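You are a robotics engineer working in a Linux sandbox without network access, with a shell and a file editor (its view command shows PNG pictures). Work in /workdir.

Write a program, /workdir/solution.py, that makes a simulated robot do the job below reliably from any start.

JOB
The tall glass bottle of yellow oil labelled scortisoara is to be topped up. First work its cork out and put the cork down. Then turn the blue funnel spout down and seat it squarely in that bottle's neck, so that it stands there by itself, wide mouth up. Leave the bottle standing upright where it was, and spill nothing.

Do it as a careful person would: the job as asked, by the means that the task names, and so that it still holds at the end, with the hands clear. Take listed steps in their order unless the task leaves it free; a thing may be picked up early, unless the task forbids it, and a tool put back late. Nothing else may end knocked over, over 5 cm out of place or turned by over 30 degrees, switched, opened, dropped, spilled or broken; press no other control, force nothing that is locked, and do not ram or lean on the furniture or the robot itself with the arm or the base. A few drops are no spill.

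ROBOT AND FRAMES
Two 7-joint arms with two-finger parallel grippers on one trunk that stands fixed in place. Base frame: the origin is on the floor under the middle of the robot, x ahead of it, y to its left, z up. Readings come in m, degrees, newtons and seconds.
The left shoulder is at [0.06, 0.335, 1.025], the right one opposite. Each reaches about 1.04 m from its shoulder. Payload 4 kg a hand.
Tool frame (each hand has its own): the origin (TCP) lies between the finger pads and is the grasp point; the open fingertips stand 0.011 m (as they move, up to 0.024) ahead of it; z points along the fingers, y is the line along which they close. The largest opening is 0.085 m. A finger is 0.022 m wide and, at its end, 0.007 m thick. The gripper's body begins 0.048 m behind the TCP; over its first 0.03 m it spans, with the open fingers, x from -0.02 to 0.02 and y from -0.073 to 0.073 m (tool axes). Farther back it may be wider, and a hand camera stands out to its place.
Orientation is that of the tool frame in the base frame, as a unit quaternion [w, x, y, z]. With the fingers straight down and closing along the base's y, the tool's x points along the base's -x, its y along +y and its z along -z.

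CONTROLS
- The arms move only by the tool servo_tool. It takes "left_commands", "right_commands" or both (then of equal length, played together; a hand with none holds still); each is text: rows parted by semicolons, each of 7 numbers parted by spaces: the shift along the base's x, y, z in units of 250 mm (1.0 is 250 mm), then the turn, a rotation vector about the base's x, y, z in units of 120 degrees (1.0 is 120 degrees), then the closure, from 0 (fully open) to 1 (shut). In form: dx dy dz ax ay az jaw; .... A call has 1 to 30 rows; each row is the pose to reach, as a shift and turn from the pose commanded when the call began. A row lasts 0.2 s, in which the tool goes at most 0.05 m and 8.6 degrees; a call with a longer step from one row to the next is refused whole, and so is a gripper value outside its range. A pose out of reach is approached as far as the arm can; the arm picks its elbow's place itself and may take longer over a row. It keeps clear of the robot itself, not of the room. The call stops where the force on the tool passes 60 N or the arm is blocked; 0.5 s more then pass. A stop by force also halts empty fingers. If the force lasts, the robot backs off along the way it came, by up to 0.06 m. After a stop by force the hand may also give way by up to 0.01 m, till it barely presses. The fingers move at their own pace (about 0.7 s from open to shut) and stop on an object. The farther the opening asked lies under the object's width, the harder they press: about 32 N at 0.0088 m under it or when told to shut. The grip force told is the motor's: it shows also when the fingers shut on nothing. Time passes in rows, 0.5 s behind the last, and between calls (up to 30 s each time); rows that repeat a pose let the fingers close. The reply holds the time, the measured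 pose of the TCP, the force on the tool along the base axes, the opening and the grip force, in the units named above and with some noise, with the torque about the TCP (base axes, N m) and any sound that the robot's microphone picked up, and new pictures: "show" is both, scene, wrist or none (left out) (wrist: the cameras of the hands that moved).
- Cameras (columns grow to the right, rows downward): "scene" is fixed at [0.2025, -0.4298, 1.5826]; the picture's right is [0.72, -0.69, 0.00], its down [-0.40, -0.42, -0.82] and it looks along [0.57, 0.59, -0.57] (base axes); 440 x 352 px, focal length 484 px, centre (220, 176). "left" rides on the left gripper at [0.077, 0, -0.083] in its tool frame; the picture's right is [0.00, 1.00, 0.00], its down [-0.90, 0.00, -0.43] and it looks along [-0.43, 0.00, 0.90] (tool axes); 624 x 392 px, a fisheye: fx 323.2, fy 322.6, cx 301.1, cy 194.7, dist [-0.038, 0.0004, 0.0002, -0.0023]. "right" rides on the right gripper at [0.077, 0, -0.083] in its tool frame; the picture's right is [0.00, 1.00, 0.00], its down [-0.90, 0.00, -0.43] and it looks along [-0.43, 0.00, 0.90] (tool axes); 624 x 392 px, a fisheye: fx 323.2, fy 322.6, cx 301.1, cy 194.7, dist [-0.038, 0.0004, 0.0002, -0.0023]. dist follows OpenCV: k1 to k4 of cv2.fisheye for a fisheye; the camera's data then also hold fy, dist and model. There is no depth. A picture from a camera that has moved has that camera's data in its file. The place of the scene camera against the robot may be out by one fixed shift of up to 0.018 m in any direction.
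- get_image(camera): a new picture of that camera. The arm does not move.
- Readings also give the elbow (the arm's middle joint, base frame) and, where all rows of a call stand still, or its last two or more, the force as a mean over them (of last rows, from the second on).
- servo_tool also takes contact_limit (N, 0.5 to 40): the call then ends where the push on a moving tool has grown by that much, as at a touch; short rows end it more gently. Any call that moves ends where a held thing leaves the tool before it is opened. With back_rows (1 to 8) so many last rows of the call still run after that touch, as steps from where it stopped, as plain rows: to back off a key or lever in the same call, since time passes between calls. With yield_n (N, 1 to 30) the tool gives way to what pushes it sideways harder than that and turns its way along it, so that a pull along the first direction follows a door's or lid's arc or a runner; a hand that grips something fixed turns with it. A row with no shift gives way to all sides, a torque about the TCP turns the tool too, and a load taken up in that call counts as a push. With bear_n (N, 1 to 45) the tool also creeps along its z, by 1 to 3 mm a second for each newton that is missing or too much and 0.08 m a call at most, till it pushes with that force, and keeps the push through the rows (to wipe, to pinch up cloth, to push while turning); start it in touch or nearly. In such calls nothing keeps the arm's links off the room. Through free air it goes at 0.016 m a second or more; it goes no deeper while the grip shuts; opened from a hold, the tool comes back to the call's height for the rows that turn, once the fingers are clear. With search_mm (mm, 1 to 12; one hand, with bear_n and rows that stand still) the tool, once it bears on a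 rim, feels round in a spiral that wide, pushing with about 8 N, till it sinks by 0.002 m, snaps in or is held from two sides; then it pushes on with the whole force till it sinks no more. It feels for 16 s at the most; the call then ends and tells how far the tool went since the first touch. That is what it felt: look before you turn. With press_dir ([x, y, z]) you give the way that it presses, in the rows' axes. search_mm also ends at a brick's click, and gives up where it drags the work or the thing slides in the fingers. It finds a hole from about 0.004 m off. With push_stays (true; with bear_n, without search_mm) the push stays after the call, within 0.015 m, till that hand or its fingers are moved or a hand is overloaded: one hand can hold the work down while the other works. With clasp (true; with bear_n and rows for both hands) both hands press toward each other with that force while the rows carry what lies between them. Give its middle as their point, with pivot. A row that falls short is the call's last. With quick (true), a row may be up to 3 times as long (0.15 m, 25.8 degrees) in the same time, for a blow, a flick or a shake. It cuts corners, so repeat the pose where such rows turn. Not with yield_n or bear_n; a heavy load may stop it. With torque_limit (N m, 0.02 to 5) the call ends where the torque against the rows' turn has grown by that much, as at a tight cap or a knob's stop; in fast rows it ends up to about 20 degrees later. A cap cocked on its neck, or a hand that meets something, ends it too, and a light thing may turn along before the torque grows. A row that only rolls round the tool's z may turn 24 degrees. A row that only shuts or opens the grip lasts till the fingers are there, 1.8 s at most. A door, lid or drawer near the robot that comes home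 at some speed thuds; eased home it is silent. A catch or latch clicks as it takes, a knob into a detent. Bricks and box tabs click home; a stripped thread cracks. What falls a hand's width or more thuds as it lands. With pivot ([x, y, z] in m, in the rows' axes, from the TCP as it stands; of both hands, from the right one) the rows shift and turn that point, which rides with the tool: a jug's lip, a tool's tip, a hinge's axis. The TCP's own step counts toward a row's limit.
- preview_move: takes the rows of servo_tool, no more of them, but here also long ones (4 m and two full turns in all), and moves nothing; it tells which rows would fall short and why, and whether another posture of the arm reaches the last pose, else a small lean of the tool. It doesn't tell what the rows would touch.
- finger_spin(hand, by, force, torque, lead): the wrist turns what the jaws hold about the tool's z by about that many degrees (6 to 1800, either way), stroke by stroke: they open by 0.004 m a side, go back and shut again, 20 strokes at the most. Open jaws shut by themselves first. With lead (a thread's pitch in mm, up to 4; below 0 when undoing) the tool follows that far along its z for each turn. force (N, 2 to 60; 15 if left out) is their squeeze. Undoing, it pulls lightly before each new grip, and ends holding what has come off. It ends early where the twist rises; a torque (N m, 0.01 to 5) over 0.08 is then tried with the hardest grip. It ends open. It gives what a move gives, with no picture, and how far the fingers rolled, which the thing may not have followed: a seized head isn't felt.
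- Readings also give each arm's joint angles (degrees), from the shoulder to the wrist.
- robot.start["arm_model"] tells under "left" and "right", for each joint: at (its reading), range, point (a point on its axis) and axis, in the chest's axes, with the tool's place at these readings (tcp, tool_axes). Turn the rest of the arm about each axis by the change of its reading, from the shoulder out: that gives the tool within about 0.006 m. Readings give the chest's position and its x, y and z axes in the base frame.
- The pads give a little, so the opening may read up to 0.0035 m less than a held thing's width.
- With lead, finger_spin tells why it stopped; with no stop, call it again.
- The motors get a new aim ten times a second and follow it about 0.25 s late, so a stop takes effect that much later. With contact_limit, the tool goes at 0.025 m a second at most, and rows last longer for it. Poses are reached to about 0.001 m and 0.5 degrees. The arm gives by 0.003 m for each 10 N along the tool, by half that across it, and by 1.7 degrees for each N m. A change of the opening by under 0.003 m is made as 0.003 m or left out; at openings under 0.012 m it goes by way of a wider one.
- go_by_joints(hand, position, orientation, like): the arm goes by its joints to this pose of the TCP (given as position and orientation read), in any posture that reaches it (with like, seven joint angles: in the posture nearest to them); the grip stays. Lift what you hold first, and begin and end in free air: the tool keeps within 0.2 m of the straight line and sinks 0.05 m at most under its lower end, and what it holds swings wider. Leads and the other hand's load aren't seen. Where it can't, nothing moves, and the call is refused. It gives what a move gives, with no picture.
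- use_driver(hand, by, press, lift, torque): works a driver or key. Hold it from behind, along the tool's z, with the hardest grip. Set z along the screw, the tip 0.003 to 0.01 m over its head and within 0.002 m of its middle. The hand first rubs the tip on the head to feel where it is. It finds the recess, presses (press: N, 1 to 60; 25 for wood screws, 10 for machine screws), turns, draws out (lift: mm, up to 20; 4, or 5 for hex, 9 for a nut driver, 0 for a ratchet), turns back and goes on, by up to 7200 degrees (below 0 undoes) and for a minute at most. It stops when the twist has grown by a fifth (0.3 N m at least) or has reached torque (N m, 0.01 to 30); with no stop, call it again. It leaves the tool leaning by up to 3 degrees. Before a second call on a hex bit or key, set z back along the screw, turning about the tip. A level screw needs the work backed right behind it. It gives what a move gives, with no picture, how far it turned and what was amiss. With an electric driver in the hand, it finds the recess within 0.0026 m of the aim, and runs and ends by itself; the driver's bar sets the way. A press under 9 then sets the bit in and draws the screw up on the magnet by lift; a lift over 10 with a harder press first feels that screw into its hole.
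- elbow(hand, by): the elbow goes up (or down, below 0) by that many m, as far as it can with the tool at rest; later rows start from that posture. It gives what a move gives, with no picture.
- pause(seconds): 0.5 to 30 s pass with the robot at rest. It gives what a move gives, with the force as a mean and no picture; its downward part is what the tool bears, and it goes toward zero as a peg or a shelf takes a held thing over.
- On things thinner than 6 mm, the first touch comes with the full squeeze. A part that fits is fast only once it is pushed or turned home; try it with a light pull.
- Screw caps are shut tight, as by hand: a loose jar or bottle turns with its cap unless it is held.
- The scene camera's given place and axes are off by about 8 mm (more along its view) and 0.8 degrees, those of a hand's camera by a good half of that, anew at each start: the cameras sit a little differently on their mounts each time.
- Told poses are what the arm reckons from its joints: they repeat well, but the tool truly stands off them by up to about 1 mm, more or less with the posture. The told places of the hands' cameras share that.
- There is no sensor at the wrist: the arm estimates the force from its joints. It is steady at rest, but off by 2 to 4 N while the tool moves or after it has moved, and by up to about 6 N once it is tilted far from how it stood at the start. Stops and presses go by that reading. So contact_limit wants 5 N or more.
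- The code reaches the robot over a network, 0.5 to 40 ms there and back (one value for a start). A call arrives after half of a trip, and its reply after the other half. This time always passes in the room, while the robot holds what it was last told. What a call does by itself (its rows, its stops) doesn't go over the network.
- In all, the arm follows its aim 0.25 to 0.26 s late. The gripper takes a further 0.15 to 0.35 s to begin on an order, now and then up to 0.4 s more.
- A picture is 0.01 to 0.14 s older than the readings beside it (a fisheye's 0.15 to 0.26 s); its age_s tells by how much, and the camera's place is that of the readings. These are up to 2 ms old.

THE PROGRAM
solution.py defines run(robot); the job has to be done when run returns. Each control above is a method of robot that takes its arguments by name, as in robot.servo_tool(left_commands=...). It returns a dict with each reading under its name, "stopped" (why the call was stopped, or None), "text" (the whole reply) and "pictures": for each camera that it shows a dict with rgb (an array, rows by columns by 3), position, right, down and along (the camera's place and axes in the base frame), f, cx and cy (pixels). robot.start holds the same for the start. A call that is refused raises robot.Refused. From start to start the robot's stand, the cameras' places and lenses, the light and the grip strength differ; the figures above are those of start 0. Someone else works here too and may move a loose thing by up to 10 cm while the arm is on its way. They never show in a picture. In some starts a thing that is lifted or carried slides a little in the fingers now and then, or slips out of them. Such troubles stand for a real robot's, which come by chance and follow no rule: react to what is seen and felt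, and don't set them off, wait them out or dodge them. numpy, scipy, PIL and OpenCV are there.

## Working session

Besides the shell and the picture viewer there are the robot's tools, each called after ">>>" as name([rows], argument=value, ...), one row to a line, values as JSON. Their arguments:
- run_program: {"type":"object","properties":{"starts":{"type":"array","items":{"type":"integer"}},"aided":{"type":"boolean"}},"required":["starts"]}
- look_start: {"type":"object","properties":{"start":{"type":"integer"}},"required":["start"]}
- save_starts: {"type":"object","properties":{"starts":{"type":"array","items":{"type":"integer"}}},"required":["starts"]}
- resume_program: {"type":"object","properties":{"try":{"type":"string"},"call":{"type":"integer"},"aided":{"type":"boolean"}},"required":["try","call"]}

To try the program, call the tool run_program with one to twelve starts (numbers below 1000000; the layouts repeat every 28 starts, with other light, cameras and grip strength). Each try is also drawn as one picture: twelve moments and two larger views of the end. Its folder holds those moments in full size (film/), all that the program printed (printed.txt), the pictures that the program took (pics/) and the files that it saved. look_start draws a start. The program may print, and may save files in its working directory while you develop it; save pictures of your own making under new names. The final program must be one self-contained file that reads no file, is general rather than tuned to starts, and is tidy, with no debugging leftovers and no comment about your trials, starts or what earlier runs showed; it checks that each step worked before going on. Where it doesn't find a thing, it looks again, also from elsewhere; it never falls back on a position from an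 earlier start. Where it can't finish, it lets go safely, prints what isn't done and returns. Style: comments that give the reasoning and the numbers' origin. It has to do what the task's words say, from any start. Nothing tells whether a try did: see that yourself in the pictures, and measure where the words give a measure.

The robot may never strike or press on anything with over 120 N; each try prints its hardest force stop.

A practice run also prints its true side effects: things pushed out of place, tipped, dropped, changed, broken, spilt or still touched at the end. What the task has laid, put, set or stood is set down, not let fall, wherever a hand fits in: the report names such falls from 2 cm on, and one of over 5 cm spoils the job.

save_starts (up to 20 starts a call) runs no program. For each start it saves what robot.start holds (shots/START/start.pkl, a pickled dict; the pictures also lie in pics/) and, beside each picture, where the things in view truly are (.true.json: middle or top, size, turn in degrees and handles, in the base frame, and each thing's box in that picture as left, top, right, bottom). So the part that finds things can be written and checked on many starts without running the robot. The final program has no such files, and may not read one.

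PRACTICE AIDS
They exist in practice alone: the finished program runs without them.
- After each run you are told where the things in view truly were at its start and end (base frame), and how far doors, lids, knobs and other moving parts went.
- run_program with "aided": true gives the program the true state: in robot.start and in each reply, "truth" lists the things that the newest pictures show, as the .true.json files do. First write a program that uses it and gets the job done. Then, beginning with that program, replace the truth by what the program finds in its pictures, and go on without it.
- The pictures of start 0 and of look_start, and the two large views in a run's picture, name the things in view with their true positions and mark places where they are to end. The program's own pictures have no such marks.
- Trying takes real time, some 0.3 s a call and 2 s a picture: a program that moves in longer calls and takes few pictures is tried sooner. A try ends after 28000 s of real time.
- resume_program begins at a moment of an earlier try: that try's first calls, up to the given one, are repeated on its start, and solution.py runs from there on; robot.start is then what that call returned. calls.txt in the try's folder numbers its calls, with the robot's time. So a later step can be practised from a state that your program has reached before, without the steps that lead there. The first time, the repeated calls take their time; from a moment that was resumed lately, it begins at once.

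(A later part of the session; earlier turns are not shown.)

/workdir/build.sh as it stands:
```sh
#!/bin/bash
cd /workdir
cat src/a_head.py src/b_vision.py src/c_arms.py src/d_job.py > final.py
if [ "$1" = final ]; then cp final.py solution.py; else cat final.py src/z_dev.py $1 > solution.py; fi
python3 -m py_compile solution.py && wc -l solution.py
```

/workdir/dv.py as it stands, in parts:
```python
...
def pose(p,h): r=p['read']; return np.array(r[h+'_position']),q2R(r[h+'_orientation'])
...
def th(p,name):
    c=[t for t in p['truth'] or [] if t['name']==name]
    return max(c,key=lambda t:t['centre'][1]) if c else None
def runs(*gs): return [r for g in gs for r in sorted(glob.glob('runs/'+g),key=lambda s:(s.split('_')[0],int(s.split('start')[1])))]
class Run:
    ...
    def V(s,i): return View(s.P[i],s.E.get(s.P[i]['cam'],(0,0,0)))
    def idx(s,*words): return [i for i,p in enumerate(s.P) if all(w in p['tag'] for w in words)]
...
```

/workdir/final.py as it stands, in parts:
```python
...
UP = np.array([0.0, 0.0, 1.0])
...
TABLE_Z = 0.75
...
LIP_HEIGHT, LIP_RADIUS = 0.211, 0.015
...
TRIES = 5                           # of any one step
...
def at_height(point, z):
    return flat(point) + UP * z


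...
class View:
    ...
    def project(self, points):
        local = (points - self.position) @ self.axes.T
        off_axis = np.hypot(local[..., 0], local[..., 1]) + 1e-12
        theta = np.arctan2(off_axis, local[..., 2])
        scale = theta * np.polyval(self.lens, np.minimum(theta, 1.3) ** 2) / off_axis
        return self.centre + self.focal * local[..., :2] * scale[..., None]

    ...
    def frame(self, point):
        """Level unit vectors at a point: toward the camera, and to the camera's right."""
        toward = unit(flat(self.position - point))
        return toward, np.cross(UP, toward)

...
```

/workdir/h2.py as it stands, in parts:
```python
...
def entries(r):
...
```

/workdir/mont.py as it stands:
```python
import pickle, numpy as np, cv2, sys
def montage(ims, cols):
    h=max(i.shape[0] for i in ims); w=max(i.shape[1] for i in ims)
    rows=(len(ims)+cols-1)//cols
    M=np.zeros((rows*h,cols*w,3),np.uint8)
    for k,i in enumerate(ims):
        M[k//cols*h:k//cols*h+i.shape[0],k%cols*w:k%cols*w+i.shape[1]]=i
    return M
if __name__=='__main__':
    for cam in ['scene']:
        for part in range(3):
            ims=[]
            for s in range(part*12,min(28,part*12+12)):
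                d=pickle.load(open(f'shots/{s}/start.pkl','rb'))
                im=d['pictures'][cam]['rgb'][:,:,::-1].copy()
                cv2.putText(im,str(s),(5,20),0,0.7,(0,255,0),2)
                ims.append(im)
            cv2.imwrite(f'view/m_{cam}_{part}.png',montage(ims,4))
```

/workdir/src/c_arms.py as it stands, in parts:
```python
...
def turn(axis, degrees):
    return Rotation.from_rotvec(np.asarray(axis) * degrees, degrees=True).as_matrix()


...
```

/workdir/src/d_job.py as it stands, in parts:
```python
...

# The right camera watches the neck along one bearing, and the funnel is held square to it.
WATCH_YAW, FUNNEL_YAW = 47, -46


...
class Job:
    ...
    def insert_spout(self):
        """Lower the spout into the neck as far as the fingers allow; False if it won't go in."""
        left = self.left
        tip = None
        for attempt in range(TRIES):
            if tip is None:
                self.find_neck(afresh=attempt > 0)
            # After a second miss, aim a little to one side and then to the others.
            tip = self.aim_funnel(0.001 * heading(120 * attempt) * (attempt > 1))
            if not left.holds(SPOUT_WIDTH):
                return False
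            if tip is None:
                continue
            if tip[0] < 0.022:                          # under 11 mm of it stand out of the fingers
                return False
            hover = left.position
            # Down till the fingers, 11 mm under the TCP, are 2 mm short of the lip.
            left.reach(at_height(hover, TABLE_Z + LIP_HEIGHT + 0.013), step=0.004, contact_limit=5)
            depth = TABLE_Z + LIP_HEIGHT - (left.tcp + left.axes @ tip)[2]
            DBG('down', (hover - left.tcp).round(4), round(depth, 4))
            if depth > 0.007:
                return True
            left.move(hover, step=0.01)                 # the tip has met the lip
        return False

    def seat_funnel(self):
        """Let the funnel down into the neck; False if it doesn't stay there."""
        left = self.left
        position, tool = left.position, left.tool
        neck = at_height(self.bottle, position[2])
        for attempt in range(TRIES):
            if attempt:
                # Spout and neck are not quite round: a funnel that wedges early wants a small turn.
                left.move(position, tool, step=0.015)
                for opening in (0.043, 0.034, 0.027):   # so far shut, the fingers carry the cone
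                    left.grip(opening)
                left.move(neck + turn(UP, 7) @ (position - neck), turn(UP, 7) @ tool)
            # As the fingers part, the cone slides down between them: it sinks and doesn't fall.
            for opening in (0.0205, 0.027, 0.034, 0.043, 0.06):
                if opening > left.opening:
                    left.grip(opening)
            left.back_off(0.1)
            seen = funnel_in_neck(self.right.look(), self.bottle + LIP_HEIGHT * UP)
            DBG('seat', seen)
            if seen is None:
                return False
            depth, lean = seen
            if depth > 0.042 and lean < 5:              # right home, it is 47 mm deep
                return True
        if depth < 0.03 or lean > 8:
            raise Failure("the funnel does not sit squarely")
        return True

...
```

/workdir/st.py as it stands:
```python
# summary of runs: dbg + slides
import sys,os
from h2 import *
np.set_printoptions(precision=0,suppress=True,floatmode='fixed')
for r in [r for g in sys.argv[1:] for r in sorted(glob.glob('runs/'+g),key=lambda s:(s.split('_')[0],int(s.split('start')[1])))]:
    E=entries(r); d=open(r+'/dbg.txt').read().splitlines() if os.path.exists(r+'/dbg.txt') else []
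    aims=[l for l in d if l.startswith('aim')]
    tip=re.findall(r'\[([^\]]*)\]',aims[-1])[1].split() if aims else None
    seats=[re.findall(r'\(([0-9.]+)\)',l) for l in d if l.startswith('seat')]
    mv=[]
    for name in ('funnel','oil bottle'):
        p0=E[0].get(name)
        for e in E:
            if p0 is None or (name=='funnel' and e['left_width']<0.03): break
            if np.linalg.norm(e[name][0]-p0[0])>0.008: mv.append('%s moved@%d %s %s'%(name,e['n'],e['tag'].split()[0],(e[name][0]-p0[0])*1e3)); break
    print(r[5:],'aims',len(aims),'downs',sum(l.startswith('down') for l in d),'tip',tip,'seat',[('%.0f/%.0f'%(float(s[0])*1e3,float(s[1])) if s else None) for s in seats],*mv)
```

>>> run_program(starts=[34,43,44,45,46,47,48,49,50,51,52,53], aided=true)

```text
start 34: the program ran to its end; ended at 124 s after 87 calls; force stops 0; side effects: none; picture: runs/017_start34/film.png
truly, at the start (base frame, m): oil bottle middle [0.889, -0.088, 0.855], turned -52.0 degrees; funnel middle [0.88, 0.09, 0.812], turned -90.0 degrees
truly, at the end (base frame, m): oil bottle middle [0.889, -0.089, 0.855], turned -52.0 degrees; funnel middle [0.898, -0.084, 0.976], turned 24.0 degrees; cork middle [0.883, -0.226, 0.964], turned -16.0 degrees; cork middle [0.884, -0.303, 0.963], turned -1.0 degrees; cork middle [0.889, -0.381, 0.965], turned -36.0 degrees; cork middle [0.97, -0.266, 0.968], turned -15.0 degrees; oil bottle middle [0.883, -0.226, 0.856], turned -16.0 degrees; oil bottle middle [0.884, -0.303, 0.855], turned -1.0 degrees; cork middle [0.95, -0.386, 0.966], turned -35.0 degrees; cork middle [0.784, -0.139, 0.764], turned -52.0 degrees; oil bottle middle [0.889, -0.381, 0.856], turned -36.0 degrees; oil bottle middle [0.97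, -0.266, 0.858], turned -15.0 degrees; oil bottle middle [0.95, -0.386, 0.857], turned -35.0 degrees; tare button middle [0.829, -0.519, 0.769], slid to -0.0 (shut 0.0, open 0.001); tall paper cup middle [1.098, 0.202, 0.801], turned -22.0 degrees; scale power button middle [0.926, -0.506, 0.769], slid to -0.0 (shut 0.0, open 0.001)
truly, parts that move: tare button slides from 0 (shut) to 1 (open) mm: -0 at the start, -0 to -0 on the way, -0 at the end; pliers handle turns from 0 (shut) to 7 (open) degrees: -0 at the start, -0 to -0 on the way, -0 at the end; scale power button slides from 0 (shut) to 1 (open) mm: -0 at the start, -0 to -0 on the way, -0 at the end

start 43: the program ran to its end; ended at 196 s after 136 calls; force stops 0; side effects: none; picture: runs/017_start43/film.png
truly, at the start (base frame, m): oil bottle middle [0.889, -0.038, 0.855], turned -52.0 degrees; funnel middle [0.88, 0.14, 0.812], turned -90.0 degrees
truly, at the end (base frame, m): oil bottle middle [0.891, -0.037, 0.855], turned -52.0 degrees; funnel middle [0.898, -0.032, 0.984], turned 36.0 degrees; cork middle [0.883, -0.176, 0.964], turned -16.0 degrees; cork middle [0.884, -0.253, 0.963], turned -1.0 degrees; cork middle [0.889, -0.331, 0.965], turned -36.0 degrees; cork middle [0.97, -0.216, 0.968], turned -15.0 degrees; oil bottle middle [0.883, -0.176, 0.856], turned -16.0 degrees; oil bottle middle [0.884, -0.253, 0.855], turned -1.0 degrees; cork middle [0.787, -0.089, 0.764], turned -52.0 degrees; cork middle [0.95, -0.336, 0.966], turned -35.0 degrees; oil bottle middle [0.889, -0.331, 0.856], turned -36.0 degrees; oil bottle middle [0.97, -0.216, 0.858], turned -15.0 degrees; oil bottle middle [0.95, -0.336, 0.857], turned -35.0 degrees; tare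 button middle [0.829, -0.469, 0.769], slid to -0.0 (shut 0.0, open 0.001); tall paper cup middle [1.098, 0.252, 0.801], turned -22.0 degrees; pliers handle middle [1.071, -0.327, 0.762], turned to -0.0 degrees (shut 0.0, open 7.0)
truly, parts that move: tare button slides from 0 (shut) to 1 (open) mm: -0 at the start, -0 to -0 on the way, -0 at the end; pliers handle turns from 0 (shut) to 7 (open) degrees: -0 at the start, -0 to -0 on the way, -0 at the end; scale power button slides from 0 (shut) to 1 (open) mm: -0 at the start, -0 to -0 on the way, -0 at the end

start 44: the program ran to its end; ended at 149 s after 107 calls; force stops 0; side effects: none; picture: runs/017_start44/film.png
truly, at the start (base frame, m): oil bottle middle [0.889, 0.012, 0.855], turned -52.0 degrees; funnel middle [0.88, 0.19, 0.812], turned -90.0 degrees
truly, at the end (base frame, m): oil bottle middle [0.89, 0.012, 0.855], turned -51.0 degrees; funnel middle [0.899, 0.016, 0.976], turned 24.0 degrees; cork middle [0.883, -0.126, 0.964], turned -16.0 degrees; cork middle [0.884, -0.203, 0.963], turned -1.0 degrees; cork middle [0.889, -0.281, 0.965], turned -36.0 degrees; cork middle [0.97, -0.166, 0.968], turned -15.0 degrees; oil bottle middle [0.883, -0.126, 0.856], turned -16.0 degrees; oil bottle middle [0.884, -0.203, 0.855], turned -1.0 degrees; cork middle [0.95, -0.286, 0.966], turned -35.0 degrees; cork middle [0.785, -0.034, 0.764], turned -51.0 degrees; oil bottle middle [0.889, -0.281, 0.856], turned -36.0 degrees; oil bottle middle [0.97, -0.166, 0.858], turned -15.0 degrees; oil bottle middle [0.95, -0.286, 0.857], turned -35.0 degrees; tall paper cup middle [1.098, 0.302, 0.801], turned -22.0 degrees; tare button middle [0.829, -0.419, 0.769], slid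 to -0.0 (shut 0.0, open 0.001); pliers handle middle [1.071, -0.277, 0.762], turned to -0.0 degrees (shut 0.0, open 7.0)
truly, parts that move: tare button slides from 0 (shut) to 1 (open) mm: -0 at the start, -0 to -0 on the way, -0 at the end; pliers handle turns from 0 (shut) to 7 (open) degrees: -0 at the start, -0 to -0 on the way, -0 at the end; scale power button slides from 0 (shut) to 1 (open) mm: -0 at the start, -0 to -0 on the way, -0 at the end

start 45: the program ran to its end; ended at 130 s after 92 calls; force stops 0; side effects: none; picture: runs/017_start45/film.png
truly, at the start (base frame, m): oil bottle middle [0.889, -0.038, 0.855], turned -52.0 degrees; funnel middle [0.88, 0.14, 0.812], turned -90.0 degrees
truly, at the end (base frame, m): oil bottle middle [0.889, -0.039, 0.855], turned -54.0 degrees; funnel middle [0.898, -0.034, 0.98], turned 27.0 degrees; cork middle [0.883, -0.176, 0.964], turned -16.0 degrees; cork middle [0.884, -0.253, 0.963], turned -1.0 degrees; cork middle [0.889, -0.331, 0.965], turned -36.0 degrees; cork middle [0.97, -0.216, 0.968], turned -15.0 degrees; oil bottle middle [0.883, -0.176, 0.856], turned -16.0 degrees; oil bottle middle [0.884, -0.253, 0.855], turned -1.0 degrees; cork middle [0.95, -0.336, 0.966], turned -35.0 degrees; cork middle [0.782, -0.09, 0.764], turned -61.0 degrees; oil bottle middle [0.889, -0.331, 0.856], turned -36.0 degrees; oil bottle middle [0.97, -0.216, 0.858], turned -15.0 degrees; oil bottle middle [0.95, -0.336, 0.857], turned -35.0 degrees; tare button middle [0.829, -0.469, 0.769], slid to -0.0 (shut 0.0, open 0.001); tall paper cup middle [1.098, 0.252, 0.801], turned -22.0 degrees; pliers handle middle [1.071, -0.327, 0.762], turned to -0.0 degrees (shut 0.0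, open 7.0)
truly, parts that move: tare button slides from 0 (shut) to 1 (open) mm: -0 at the start, -0 to -0 on the way, -0 at the end; pliers handle turns from 0 (shut) to 7 (open) degrees: -0 at the start, -0 to -0 on the way, -0 at the end; scale power button slides from 0 (shut) to 1 (open) mm: -0 at the start, -0 to -0 on the way, -0 at the end

start 46: the program ran to its end; ended at 192 s after 131 calls; force stops 0; side effects: none; picture: runs/017_start46/film.png
truly, at the start (base frame, m): oil bottle middle [0.889, 0.012, 0.855], turned -52.0 degrees; funnel middle [0.88, 0.19, 0.812], turned -90.0 degrees
truly, at the end (base frame, m): oil bottle middle [0.889, 0.011, 0.855], turned -53.0 degrees; funnel middle [0.897, 0.017, 0.983], turned 36.0 degrees; cork middle [0.883, -0.126, 0.964], turned -16.0 degrees; cork middle [0.884, -0.203, 0.963], turned -1.0 degrees; cork middle [0.889, -0.281, 0.965], turned -36.0 degrees; cork middle [0.97, -0.166, 0.968], turned -15.0 degrees; oil bottle middle [0.883, -0.126, 0.856], turned -16.0 degrees; oil bottle middle [0.884, -0.203, 0.855], turned -1.0 degrees; cork middle [0.786, -0.038, 0.764], turned -53.0 degrees; cork middle [0.95, -0.286, 0.966], turned -35.0 degrees; oil bottle middle [0.889, -0.281, 0.856], turned -36.0 degrees; oil bottle middle [0.97, -0.166, 0.858], turned -15.0 degrees; oil bottle middle [0.95, -0.286, 0.857], turned -35.0 degrees; tare button middle [0.829, -0.419, 0.769], slid to -0.0 (shut 0.0, open 0.001); tall paper cup middle [1.098, 0.302, 0.801], turned -22.0 degrees; pliers handle middle [1.071, -0.277, 0.762], turned to -0.0 degrees (shut 0.0, open 7.0)
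truly, parts that move: tare button slides from 0 (shut) to 1 (open) mm: -0 at the start, -0 to -0 on the way, -0 at the end; pliers handle turns from 0 (shut) to 7 (open) degrees: -0 at the start, -0 to -0 on the way, -0 at the end; scale power button slides from 0 (shut) to 1 (open) mm: -0 at the start, -0 to -0 on the way, -0 at the end

start 47: the program ran to its end; ended at 149 s after 120 calls; force stops 0; side effects: none; picture: runs/017_start47/film.png
truly, at the start (base frame, m): oil bottle middle [0.889, -0.038, 0.855], turned -52.0 degrees; funnel middle [0.88, 0.14, 0.812], turned -90.0 degrees
truly, at the end (base frame, m): oil bottle middle [0.89, -0.038, 0.855], turned -53.0 degrees; funnel middle [0.899, -0.035, 0.976], turned 22.0 degrees; cork middle [0.883, -0.176, 0.964], turned -16.0 degrees; cork middle [0.884, -0.253, 0.963], turned -1.0 degrees; cork middle [0.889, -0.331, 0.965], turned -36.0 degrees; cork middle [0.97, -0.216, 0.968], turned -15.0 degrees; oil bottle middle [0.883, -0.176, 0.856], turned -16.0 degrees; oil bottle middle [0.884, -0.253, 0.855], turned -1.0 degrees; cork middle [0.95, -0.336, 0.966], turned -35.0 degrees; cork middle [0.784, -0.089, 0.764], turned -53.0 degrees; oil bottle middle [0.889, -0.331, 0.856], turned -36.0 degrees; oil bottle middle [0.97, -0.216, 0.858], turned -15.0 degrees; oil bottle middle [0.95, -0.336, 0.857], turned -35.0 degrees; tare button middle [0.829, -0.469, 0.769], slid to -0.0 (shut 0.0, open 0.001); tall paper cup middle [1.098, 0.252, 0.801], turned -22.0 degrees; pliers handle middle [1.071, -0.327, 0.762], turned to -0.0 degrees (shut 0.0, open 7.0)
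truly, parts that move: tare button slides from 0 (shut) to 1 (open) mm: -0 at the start, -0 to -0 on the way, -0 at the end; pliers handle turns from 0 (shut) to 7 (open) degrees: -0 at the start, -0 to -0 on the way, -0 at the end; scale power button slides from 0 (shut) to 1 (open) mm: -0 at the start, -0 to -0 on the way, -0 at the end

start 48: the program ran to its end; ended at 194 s after 131 calls; force stops 0; side effects: none; picture: runs/017_start48/film.png
truly, at the start (base frame, m): oil bottle middle [0.889, 0.012, 0.855], turned -52.0 degrees; funnel middle [0.88, 0.19, 0.812], turned -90.0 degrees
truly, at the end (base frame, m): oil bottle middle [0.889, 0.011, 0.855], turned -52.0 degrees; funnel middle [0.897, 0.017, 0.984], turned 36.0 degrees; cork middle [0.883, -0.126, 0.964], turned -16.0 degrees; cork middle [0.884, -0.203, 0.963], turned -1.0 degrees; cork middle [0.889, -0.281, 0.965], turned -36.0 degrees; cork middle [0.97, -0.166, 0.968], turned -15.0 degrees; oil bottle middle [0.883, -0.126, 0.856], turned -16.0 degrees; oil bottle middle [0.884, -0.203, 0.855], turned -1.0 degrees; cork middle [0.783, -0.039, 0.764], turned -75.0 degrees; cork middle [0.95, -0.286, 0.966], turned -35.0 degrees; oil bottle middle [0.889, -0.281, 0.856], turned -36.0 degrees; oil bottle middle [0.97, -0.166, 0.858], turned -15.0 degrees; oil bottle middle [0.95, -0.286, 0.857], turned -35.0 degrees; tare button middle [0.829, -0.419, 0.769], slid to -0.0 (shut 0.0, open 0.001); tall paper cup middle [1.098, 0.302, 0.801], turned -22.0 degrees; pliers handle middle [1.071, -0.277, 0.762], turned to -0.0 degrees (shut 0.0, open 7.0)
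truly, parts that move: tare button slides from 0 (shut) to 1 (open) mm: -0 at the start, -0 to -0 on the way, -0 at the end; pliers handle turns from 0 (shut) to 7 (open) degrees: -0 at the start, -0 to -0 on the way, -0 at the end; scale power button slides from 0 (shut) to 1 (open) mm: -0 at the start, -0 to -0 on the way, -0 at the end

start 49: the program ran to its end; ended at 131 s after 92 calls; force stops 0; side effects: none; picture: runs/017_start49/film.png
truly, at the start (base frame, m): oil bottle middle [0.889, -0.038, 0.855], turned -52.0 degrees; funnel middle [0.88, 0.14, 0.812], turned -90.0 degrees
truly, at the end (base frame, m): oil bottle middle [0.889, -0.039, 0.855], turned -51.0 degrees; funnel middle [0.898, -0.035, 0.976], turned 24.0 degrees; cork middle [0.883, -0.176, 0.964], turned -16.0 degrees; cork middle [0.884, -0.253, 0.963], turned -1.0 degrees; cork middle [0.889, -0.331, 0.965], turned -36.0 degrees; cork middle [0.97, -0.216, 0.968], turned -15.0 degrees; oil bottle middle [0.883, -0.176, 0.856], turned -16.0 degrees; oil bottle middle [0.884, -0.253, 0.855], turned -1.0 degrees; cork middle [0.95, -0.336, 0.966], turned -35.0 degrees; cork middle [0.784, -0.089, 0.764], turned -53.0 degrees; oil bottle middle [0.889, -0.331, 0.856], turned -36.0 degrees; oil bottle middle [0.97, -0.216, 0.858], turned -15.0 degrees; oil bottle middle [0.95, -0.336, 0.857], turned -35.0 degrees; tare button middle [0.829, -0.469, 0.769], slid to -0.0 (shut 0.0, open 0.001); tall paper cup middle [1.098, 0.252, 0.801], turned -22.0 degrees; pliers handle middle [1.071, -0.327, 0.762], turned to -0.0 degrees (shut 0.0, open 7.0)
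truly, parts that move: tare button slides from 0 (shut) to 1 (open) mm: -0 at the start, -0 to -0 on the way, -0 at the end; pliers handle turns from 0 (shut) to 7 (open) degrees: -0 at the start, -0 to -0 on the way, -0 at the end; scale power button slides from 0 (shut) to 1 (open) mm: -0 at the start, -0 to -0 on the way, -0 at the end

start 50: the program ran to its end; ended at 132 s after 92 calls; force stops 0; side effects: none; picture: runs/017_start50/film.png
truly, at the start (base frame, m): oil bottle middle [0.889, 0.012, 0.855], turned -52.0 degrees; funnel middle [0.88, 0.19, 0.812], turned -90.0 degrees
truly, at the end (base frame, m): oil bottle middle [0.889, 0.012, 0.855], turned -49.0 degrees; funnel middle [0.898, 0.017, 0.976], turned 26.0 degrees; cork middle [0.883, -0.126, 0.964], turned -16.0 degrees; cork middle [0.884, -0.203, 0.963], turned -1.0 degrees; cork middle [0.889, -0.281, 0.965], turned -36.0 degrees; cork middle [0.97, -0.166, 0.968], turned -15.0 degrees; oil bottle middle [0.883, -0.126, 0.856], turned -16.0 degrees; oil bottle middle [0.884, -0.203, 0.855], turned -1.0 degrees; cork middle [0.95, -0.286, 0.966], turned -35.0 degrees; cork middle [0.782, -0.041, 0.764], turned -71.0 degrees; oil bottle middle [0.889, -0.281, 0.856], turned -36.0 degrees; oil bottle middle [0.97, -0.166, 0.858], turned -15.0 degrees; oil bottle middle [0.95, -0.286, 0.857], turned -35.0 degrees; tall paper cup middle [1.098, 0.302, 0.801], turned -22.0 degrees; tare button middle [0.829, -0.419, 0.769], slid to -0.0 (shut 0.0, open 0.001); pliers handle middle [1.071, -0.277, 0.762], turned to -0.0 degrees (shut 0.0, open 7.0)
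truly, parts that move: tare button slides from 0 (shut) to 1 (open) mm: -0 at the start, -0 to -0 on the way, -0 at the end; pliers handle turns from 0 (shut) to 7 (open) degrees: -0 at the start, -0 to -0 on the way, -0 at the end; scale power button slides from 0 (shut) to 1 (open) mm: -0 at the start, -0 to -0 on the way, -0 at the end

start 51: the program ran to its end; ended at 129 s after 87 calls; force stops 0; side effects: none; picture: runs/017_start51/film.png
truly, at the start (base frame, m): oil bottle middle [0.889, -0.038, 0.855], turned -52.0 degrees; funnel middle [0.88, 0.14, 0.812], turned -90.0 degrees
truly, at the end (base frame, m): oil bottle middle [0.889, -0.04, 0.855], turned -49.0 degrees; funnel middle [0.898, -0.035, 0.976], turned 26.0 degrees; cork middle [0.883, -0.176, 0.964], turned -16.0 degrees; cork middle [0.884, -0.253, 0.963], turned -1.0 degrees; cork middle [0.889, -0.331, 0.965], turned -36.0 degrees; cork middle [0.97, -0.216, 0.968], turned -15.0 degrees; oil bottle middle [0.883, -0.176, 0.856], turned -16.0 degrees; oil bottle middle [0.884, -0.253, 0.855], turned -1.0 degrees; cork middle [0.95, -0.336, 0.966], turned -35.0 degrees; cork middle [0.784, -0.087, 0.764], turned -50.0 degrees; oil bottle middle [0.889, -0.331, 0.856], turned -36.0 degrees; oil bottle middle [0.97, -0.216, 0.858], turned -15.0 degrees; oil bottle middle [0.95, -0.336, 0.857], turned -35.0 degrees; tare button middle [0.829, -0.469, 0.769], slid to -0.0 (shut 0.0, open 0.001); tall paper cup middle [1.098, 0.252, 0.801], turned -22.0 degrees; pliers handle middle [1.071, -0.327, 0.762], turned to -0.0 degrees (shut 0.0, open 7.0)
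truly, parts that move: tare button slides from 0 (shut) to 1 (open) mm: -0 at the start, -0 to -0 on the way, -0 at the end; pliers handle turns from 0 (shut) to 7 (open) degrees: -0 at the start, -0 to -0 on the way, -0 at the end; scale power button slides from 0 (shut) to 1 (open) mm: -0 at the start, -0 to -0 on the way, -0 at the end

start 52: the program ran to its end; ended at 129 s after 87 calls; force stops 0; side effects: none; picture: runs/017_start52/film.png
truly, at the start (base frame, m): oil bottle middle [0.889, 0.012, 0.855], turned -52.0 degrees; funnel middle [0.88, 0.19, 0.812], turned -90.0 degrees
truly, at the end (base frame, m): oil bottle middle [0.889, 0.01, 0.855], turned -50.0 degrees; funnel middle [0.898, 0.015, 0.976], turned 25.0 degrees; cork middle [0.883, -0.126, 0.964], turned -16.0 degrees; cork middle [0.884, -0.203, 0.963], turned -1.0 degrees; cork middle [0.889, -0.281, 0.965], turned -36.0 degrees; cork middle [0.97, -0.166, 0.968], turned -15.0 degrees; oil bottle middle [0.883, -0.126, 0.856], turned -16.0 degrees; oil bottle middle [0.884, -0.203, 0.855], turned -1.0 degrees; cork middle [0.95, -0.286, 0.966], turned -35.0 degrees; cork middle [0.783, -0.039, 0.764], turned -50.0 degrees; oil bottle middle [0.889, -0.281, 0.856], turned -36.0 degrees; oil bottle middle [0.97, -0.166, 0.858], turned -15.0 degrees; oil bottle middle [0.95, -0.286, 0.857], turned -35.0 degrees; tare button middle [0.829, -0.419, 0.769], slid to -0.0 (shut 0.0, open 0.001); tall paper cup middle [1.098, 0.302, 0.801], turned -22.0 degrees; pliers handle middle [1.071, -0.277, 0.762], turned to -0.0 degrees (shut 0.0, open 7.0)
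truly, parts that move: tare button slides from 0 (shut) to 1 (open) mm: -0 at the start, -0 to -0 on the way, -0 at the end; pliers handle turns from 0 (shut) to 7 (open) degrees: -0 at the start, -0 to -0 on the way, -0 at the end; scale power button slides from 0 (shut) to 1 (open) mm: -0 at the start, -0 to -0 on the way, -0 at the end

start 53: the program ran to its end; ended at 195 s after 136 calls; force stops 0; side effects: none; picture: runs/017_start53/film.png
truly, at the start (base frame, m): oil bottle middle [0.889, -0.038, 0.855], turned -52.0 degrees; funnel middle [0.88, 0.14, 0.812], turned -90.0 degrees
truly, at the end (base frame, m): oil bottle middle [0.888, -0.039, 0.855], turned -54.0 degrees; funnel middle [0.896, -0.033, 0.984], turned 35.0 degrees; cork middle [0.883, -0.176, 0.964], turned -16.0 degrees; cork middle [0.884, -0.253, 0.963], turned -1.0 degrees; cork middle [0.889, -0.331, 0.965], turned -36.0 degrees; cork middle [0.97, -0.216, 0.968], turned -15.0 degrees; oil bottle middle [0.883, -0.176, 0.856], turned -16.0 degrees; oil bottle middle [0.884, -0.253, 0.855], turned -1.0 degrees; cork middle [0.783, -0.089, 0.764], turned -74.0 degrees; cork middle [0.95, -0.336, 0.966], turned -35.0 degrees; oil bottle middle [0.889, -0.331, 0.856], turned -36.0 degrees; oil bottle middle [0.97, -0.216, 0.858], turned -15.0 degrees; oil bottle middle [0.95, -0.336, 0.857], turned -35.0 degrees; tare button middle [0.829, -0.469, 0.769], slid to -0.0 (shut 0.0, open 0.001); tall paper cup middle [1.098, 0.252, 0.801], turned -22.0 degrees; pliers handle middle [1.071, -0.327, 0.762], turned to -0.0 degrees (shut 0.0, open 7.0)
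truly, parts that move: tare button slides from 0 (shut) to 1 (open) mm: -0 at the start, -0 to -0 on the way, -0 at the end; pliers handle turns from 0 (shut) to 7 (open) degrees: -0 at the start, -0 to -0 on the way, -0 at the end; scale power button slides from 0 (shut) to 1 (open) mm: -0 at the start, -0 to -0 on the way, -0 at the end
```

```bash
cd /workdir; python3 st.py '017_*'; cat > wd.py <<'E'
from h2 import *
np.set_printoptions(precision=1,suppress=True,floatmode='fixed')
for r in [r for g in sys.argv[1:] for r in sorted(glob.glob('runs/'+g),key=lambda s:(s.split('_')[0],int(s.split('start')[1])))]:
    E=entries(r)
    out=[]
    for e in E:
        if e['tag'].startswith('aim_funnel') and 'get_image right' in e['tag']: pre=e['funnel'][1]-e['oil bottle'][1]
        if e['tag'].startswith('seat_funnel') and 'get_image' in e['tag']:
            f,b=e['funnel'],e['oil bottle']
            out.append('z%d d%d t%s'%(f[0][2]*1000-976+.5,f[1]-b[1],f[2]))
    print(r[5:],pre,'->',' | '.join(out))
E
python3 wd.py '017_*' '016_*'
```

```text
017_start34 aims 1 downs 1 tip ['37.9', '1.7', '5.2'] seat ['47/1']
017_start43 aims 2 downs 1 tip ['35.2', '1.8', '0.5'] seat ['40/1', '37/2', '38/2', '37/2', '37/2']
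017_start44 aims 4 downs 2 tip ['31.8', '-0.7', '6.'] seat ['47/1']
017_start45 aims 2 downs 1 tip ['38.2', '0.3', '0.5'] seat ['42/1']
017_start46 aims 1 downs 1 tip ['39.4', '-1.3', '5.'] seat ['41/1', '39/1', '39/1', '40/1', '40/1']
017_start47 aims 6 downs 1 tip ['38.4', '1.1', '5.5'] seat ['46/1']
017_start48 aims 1 downs 1 tip ['34.9', '-1.1', '5.4'] seat ['42/1', '40/2', '40/1', '39/2', '39/0']
017_start49 aims 2 downs 1 tip ['38.8', '-0.6', '2.6'] seat ['46/1']
017_start50 aims 2 downs 1 tip ['30.6', '-0.6', '1.4'] seat ['46/2']
017_start51 aims 1 downs 1 tip ['40.', '2.5', '5.6'] seat ['46/2']
017_start52 aims 1 downs 1 tip ['36.7', '1.4', '5.5'] seat ['44/1']
017_start53 aims 2 downs 1 tip ['38.9', '2.', '2.9'] seat ['40/2', '39/2', '38/2', '39/1', '38/2']
017_start34 70.0 -> z0 d76 t179
017_start43 80.0 -> z5 d81 t179 | z8 d87 t179 | z7 d86 t180 | z8 d87 t179 | z8 d88 t179
017_start44 78.0 -> z0 d75 t177
017_start45 76.0 -> z4 d81 t179
017_start46 74.0 -> z6 d82 t179 | z8 d89 t179 | z8 d90 t179 | z7 d89 t179 | z7 d89 t179
017_start47 71.0 -> z0 d75 t179
017_start48 78.0 -> z5 d82 t177 | z8 d88 t178 | z7 d87 t179 | z8 d88 t178 | z8 d88 t179
017_start49 69.0 -> z0 d75 t179
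017_start50 78.0 -> z0 d75 t178
017_start51 71.0 -> z0 d75 t178
017_start52 68.0 -> z0 d75 t179
017_start53 77.0 -> z6 d83 t179 | z8 d89 t178 | z8 d89 t179 | z8 d89 t179 | z8 d89 t179
016_start22 102.0 -> z0 d105 t178
016_start32 95.0 -> z0 d106 t178
016_start33 95.0 -> z0 d105 t178
016_start34 106.0 -> z0 d106 t177
016_start35 93.0 -> z0 d105 t178
016_start36 94.0 -> z6 d97 t178 | z8 d118 t178 | z8 d90 t178 | z6 d97 t178
016_start37 96.0 -> z0 d105 t178
016_start38 102.0 -> z0 d105 t178
016_start39 97.0 -> z0 d105 t177
016_start40 107.0 -> z0 d105 t178
016_start41 96.0 -> z0 d106 t177
016_start42 92.0 -> z6 d97 t179 | z7 d114 t179 | z8 d87 t178 | z8 d93 t178
```

```bash
cd /workdir; cat runs/017_start44/dbg.txt runs/017_start47/dbg.txt; python3 h2.py 017_start44 017_start47; python3 - <<'E'
from dv import *
ims=[]
for r,n in (('017_start44',2),('017_start47',4)):
  R=Run('runs/'+r)
  I=R.idx('aim_funnel','left')
  for i in I[:n]:
    f=th(R.P[i],'funnel'); print(i,R.P[i]['tag'],f['centre'],f['yaw'],th(R.P[i],'oil bottle')['centre'])
    for j in (i,i+1):
        v=R.V(j); k=1 if j==i else 2
        im=cv2.resize(R.P[j]['rgb'][:,:,::-1],None,fx=k,fy=k,interpolation=cv2.INTER_CUBIC)
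        tcp,ax=pose(R.P[i],'left')
        c=np.int32(v.project(tcp-0.04*UP)*k)
        ims.append(np.pad(im,((200,200),(200,200),(0,0)))[c[1]+50:c[1]+330,c[0]+40:c[0]+360])
cv2.imwrite('view/v.png',montage(ims,4))
E
```

```text
aim [ 0.3  0.3 -8.8] 0.1 [32.  -0.5  6.9] [0.8893 0.0136 0.961 ]
down [ 0.0005 -0.0003  0.0177] 0.0027
aim [-0.9  1.4 -8.3] 0.2 [32.4 -0.5  6.1] [0.8894 0.0137 0.961 ]
aim [-1.4 -1.3 -0.7] 0.4 [31.8 -0.6  5.5] [0.8888 0.0133 0.961 ]
aim [-1.2  0.   0.4] 0.5 [31.8 -0.7  6. ] [0.889  0.0133 0.961 ]
down [-0.0002  0.0004  0.0346] 0.0196
seat (np.float64(0.04701888730306747), np.float64(1.2638782923326248))
aim [-3.6 -2.6 -2.9] 0.3 [38.2  1.1  5.4] [ 0.8874 -0.0409  0.961 ]
aim [3.5 3.1 0.1] 0.3 [38.1  1.   5.5] [ 0.8902 -0.0376  0.961 ]
aim [-3.2 -3.6 -0.2] 0.2 [38.1  1.1  5.6] [ 0.887  -0.0411  0.961 ]
aim [ 2.9  2.7 -0.5] 0.2 [37.8  0.8  5.4] [ 0.8897 -0.0384  0.961 ]
aim [-2.9 -3.1  0.5] 0.3 [38.3  1.2  5.3] [ 0.887  -0.0413  0.961 ]
aim [ 0.8  1.2 -2.7] 0.2 [38.4  1.1  5.5] [ 0.89   -0.0379  0.961 ]
down [0.0008 0.0001 0.0405] 0.0255
seat (np.float64(0.045841724968314845), np.float64(0.5786693970812521))
017_start44 32 pull_cork c[-14.   0.  13.]/0 w21.6 f38; 58 take_funnel<pl f[-24.  10.  14.]/0 w18.4 f38; 59 take_funnel<pl f[-31.  10.  13.]/1 w17.6 f38; 75 insert_spout<p f[-33.   9.  10.]/180 w17.3 f37
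017_start47 32 pull_cork c[-15.  -0.  13.]/0 w21.6 f42; 58 take_funnel<pl f[-25.   8.  10.]/0 w18.5 f42
18 #71 aim_funnel<insert_spout get_image left [0.899, 0.016, 1.049] 25.0 [0.89, 0.012, 0.855]
20 #81 aim_funnel<insert_spout get_image left [0.9, 0.015, 1.05] 27.0 [0.89, 0.012, 0.855]
18 #71 aim_funnel<insert_spout get_image left [0.9, -0.036, 1.042] 18.0 [0.89, -0.038, 0.855]
20 #76 aim_funnel<insert_spout get_image left [0.896, -0.038, 1.039] 18.0 [0.89, -0.038, 0.855]
22 #81 aim_funnel<insert_spout get_image left [0.899, -0.035, 1.039] 18.0 [0.89, -0.038, 0.855]
24 #86 aim_funnel<insert_spout get_image left [0.896, -0.038, 1.039] 18.0 [0.89, -0.038, 0.855]
```

View /workdir/view/v.png

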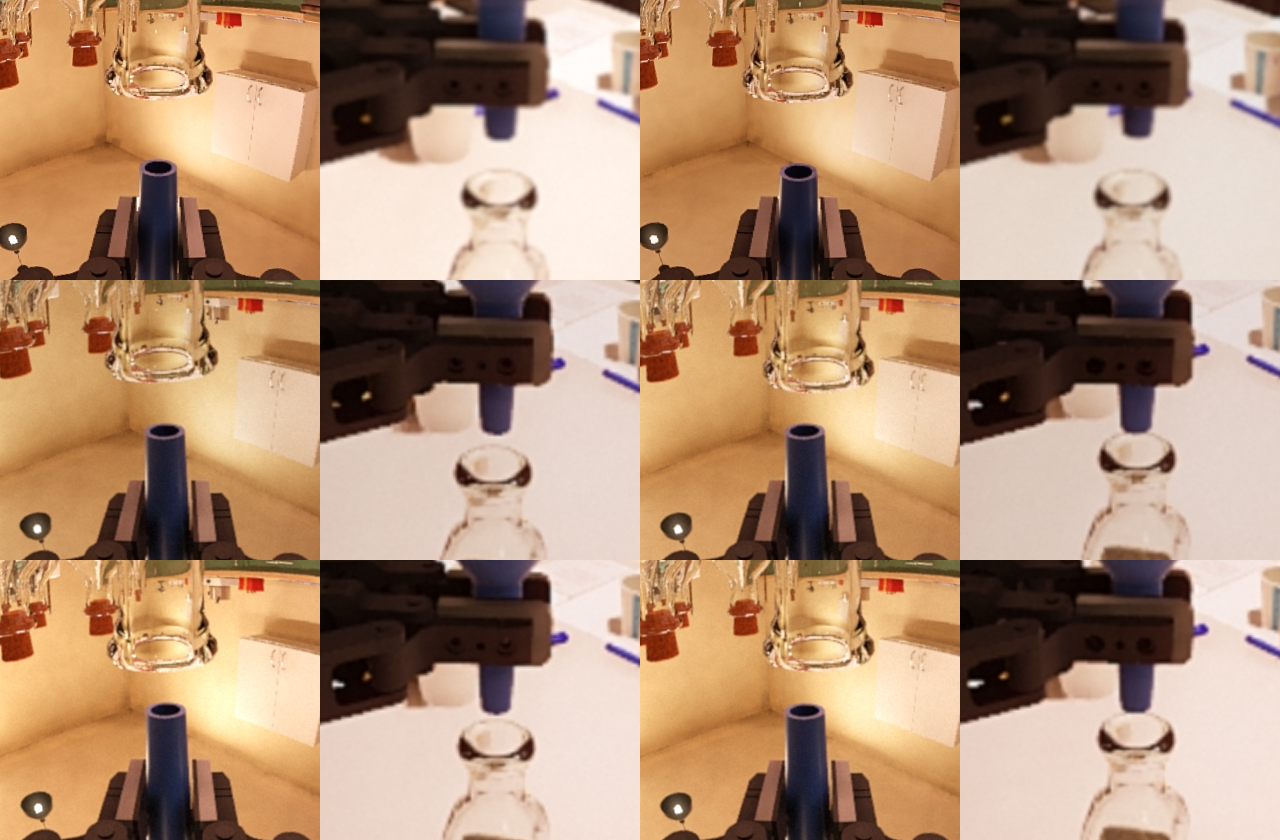

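```bash
cd /workdir; cat > t4.py <<'E'
from dv import *
import os
ims=[]
for r in runs('017_*'):
    R=Run(r); i=R.idx('aim_funnel','left')[-1]; v=R.V(i)
    b=np.array(th(R.P[i],'oil bottle')['centre']); lip=at_height(b,TABLE_Z+LIP_HEIGHT)
    rt=v.frame(lip)[1]
    s=np.arange(-0.026,0.026,0.00017); u=np.arange(0.012,-0.03,-0.00017)
    pts=lip+s[None,:,None]*rt+u[:,None,None]*UP
    px=v.project(pts).astype(np.float32)
    im=cv2.remap(R.P[i]['rgb'][:,:,::-1],px[...,0],px[...,1],cv2.INTER_CUBIC)
    cv2.putText(im,r[-2:],(3,14),0,0.5,(0,255,0),1)
    ims.append(im)
cv2.imwrite('view/v.png',montage(ims,4))
E
python3 t4.py
```

```text
(no output)
```

View /workdir/view/v.png

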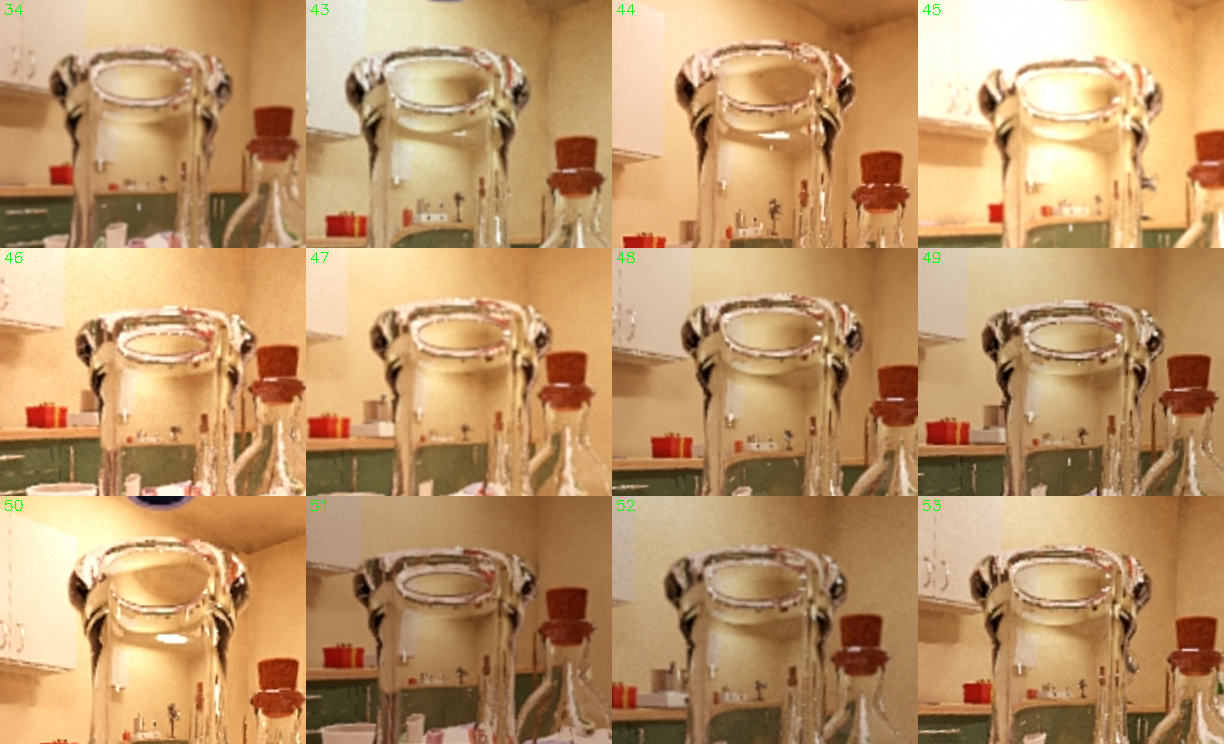

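```bash
cd /workdir; python3 - <<'E'
s=open('src/d_job.py').read()
s=s.replace('''# The right camera watches the neck along one bearing, and the funnel is held square to it.
WATCH_YAW, FUNNEL_YAW = 47, -46
''','''# Bearings of the two hands at the neck: nearly square to each other, and such that neither camera
# has the other bottles behind the lip.
WATCH_YAW, FUNNEL_YAW = 58, -22
''')
s=s.replace('''        for attempt in range(TRIES):
            if attempt:
                # Spout and neck are not quite round: a funnel that wedges early wants a small turn.
''','''        for twist in (0, 2, 11, -10):
            if twist:
                # Spout and neck are not quite round: one that wedges early is lifted and turned.
''')
s=s.replace("turn(UP, 7) @ (position - neck), turn(UP, 7) @ tool","turn(UP, twist) @ (position - neck), turn(UP, twist) @ tool")
open('src/d_job.py','w').write(s)
E
./build.sh
```

```text
1007 solution.py
```

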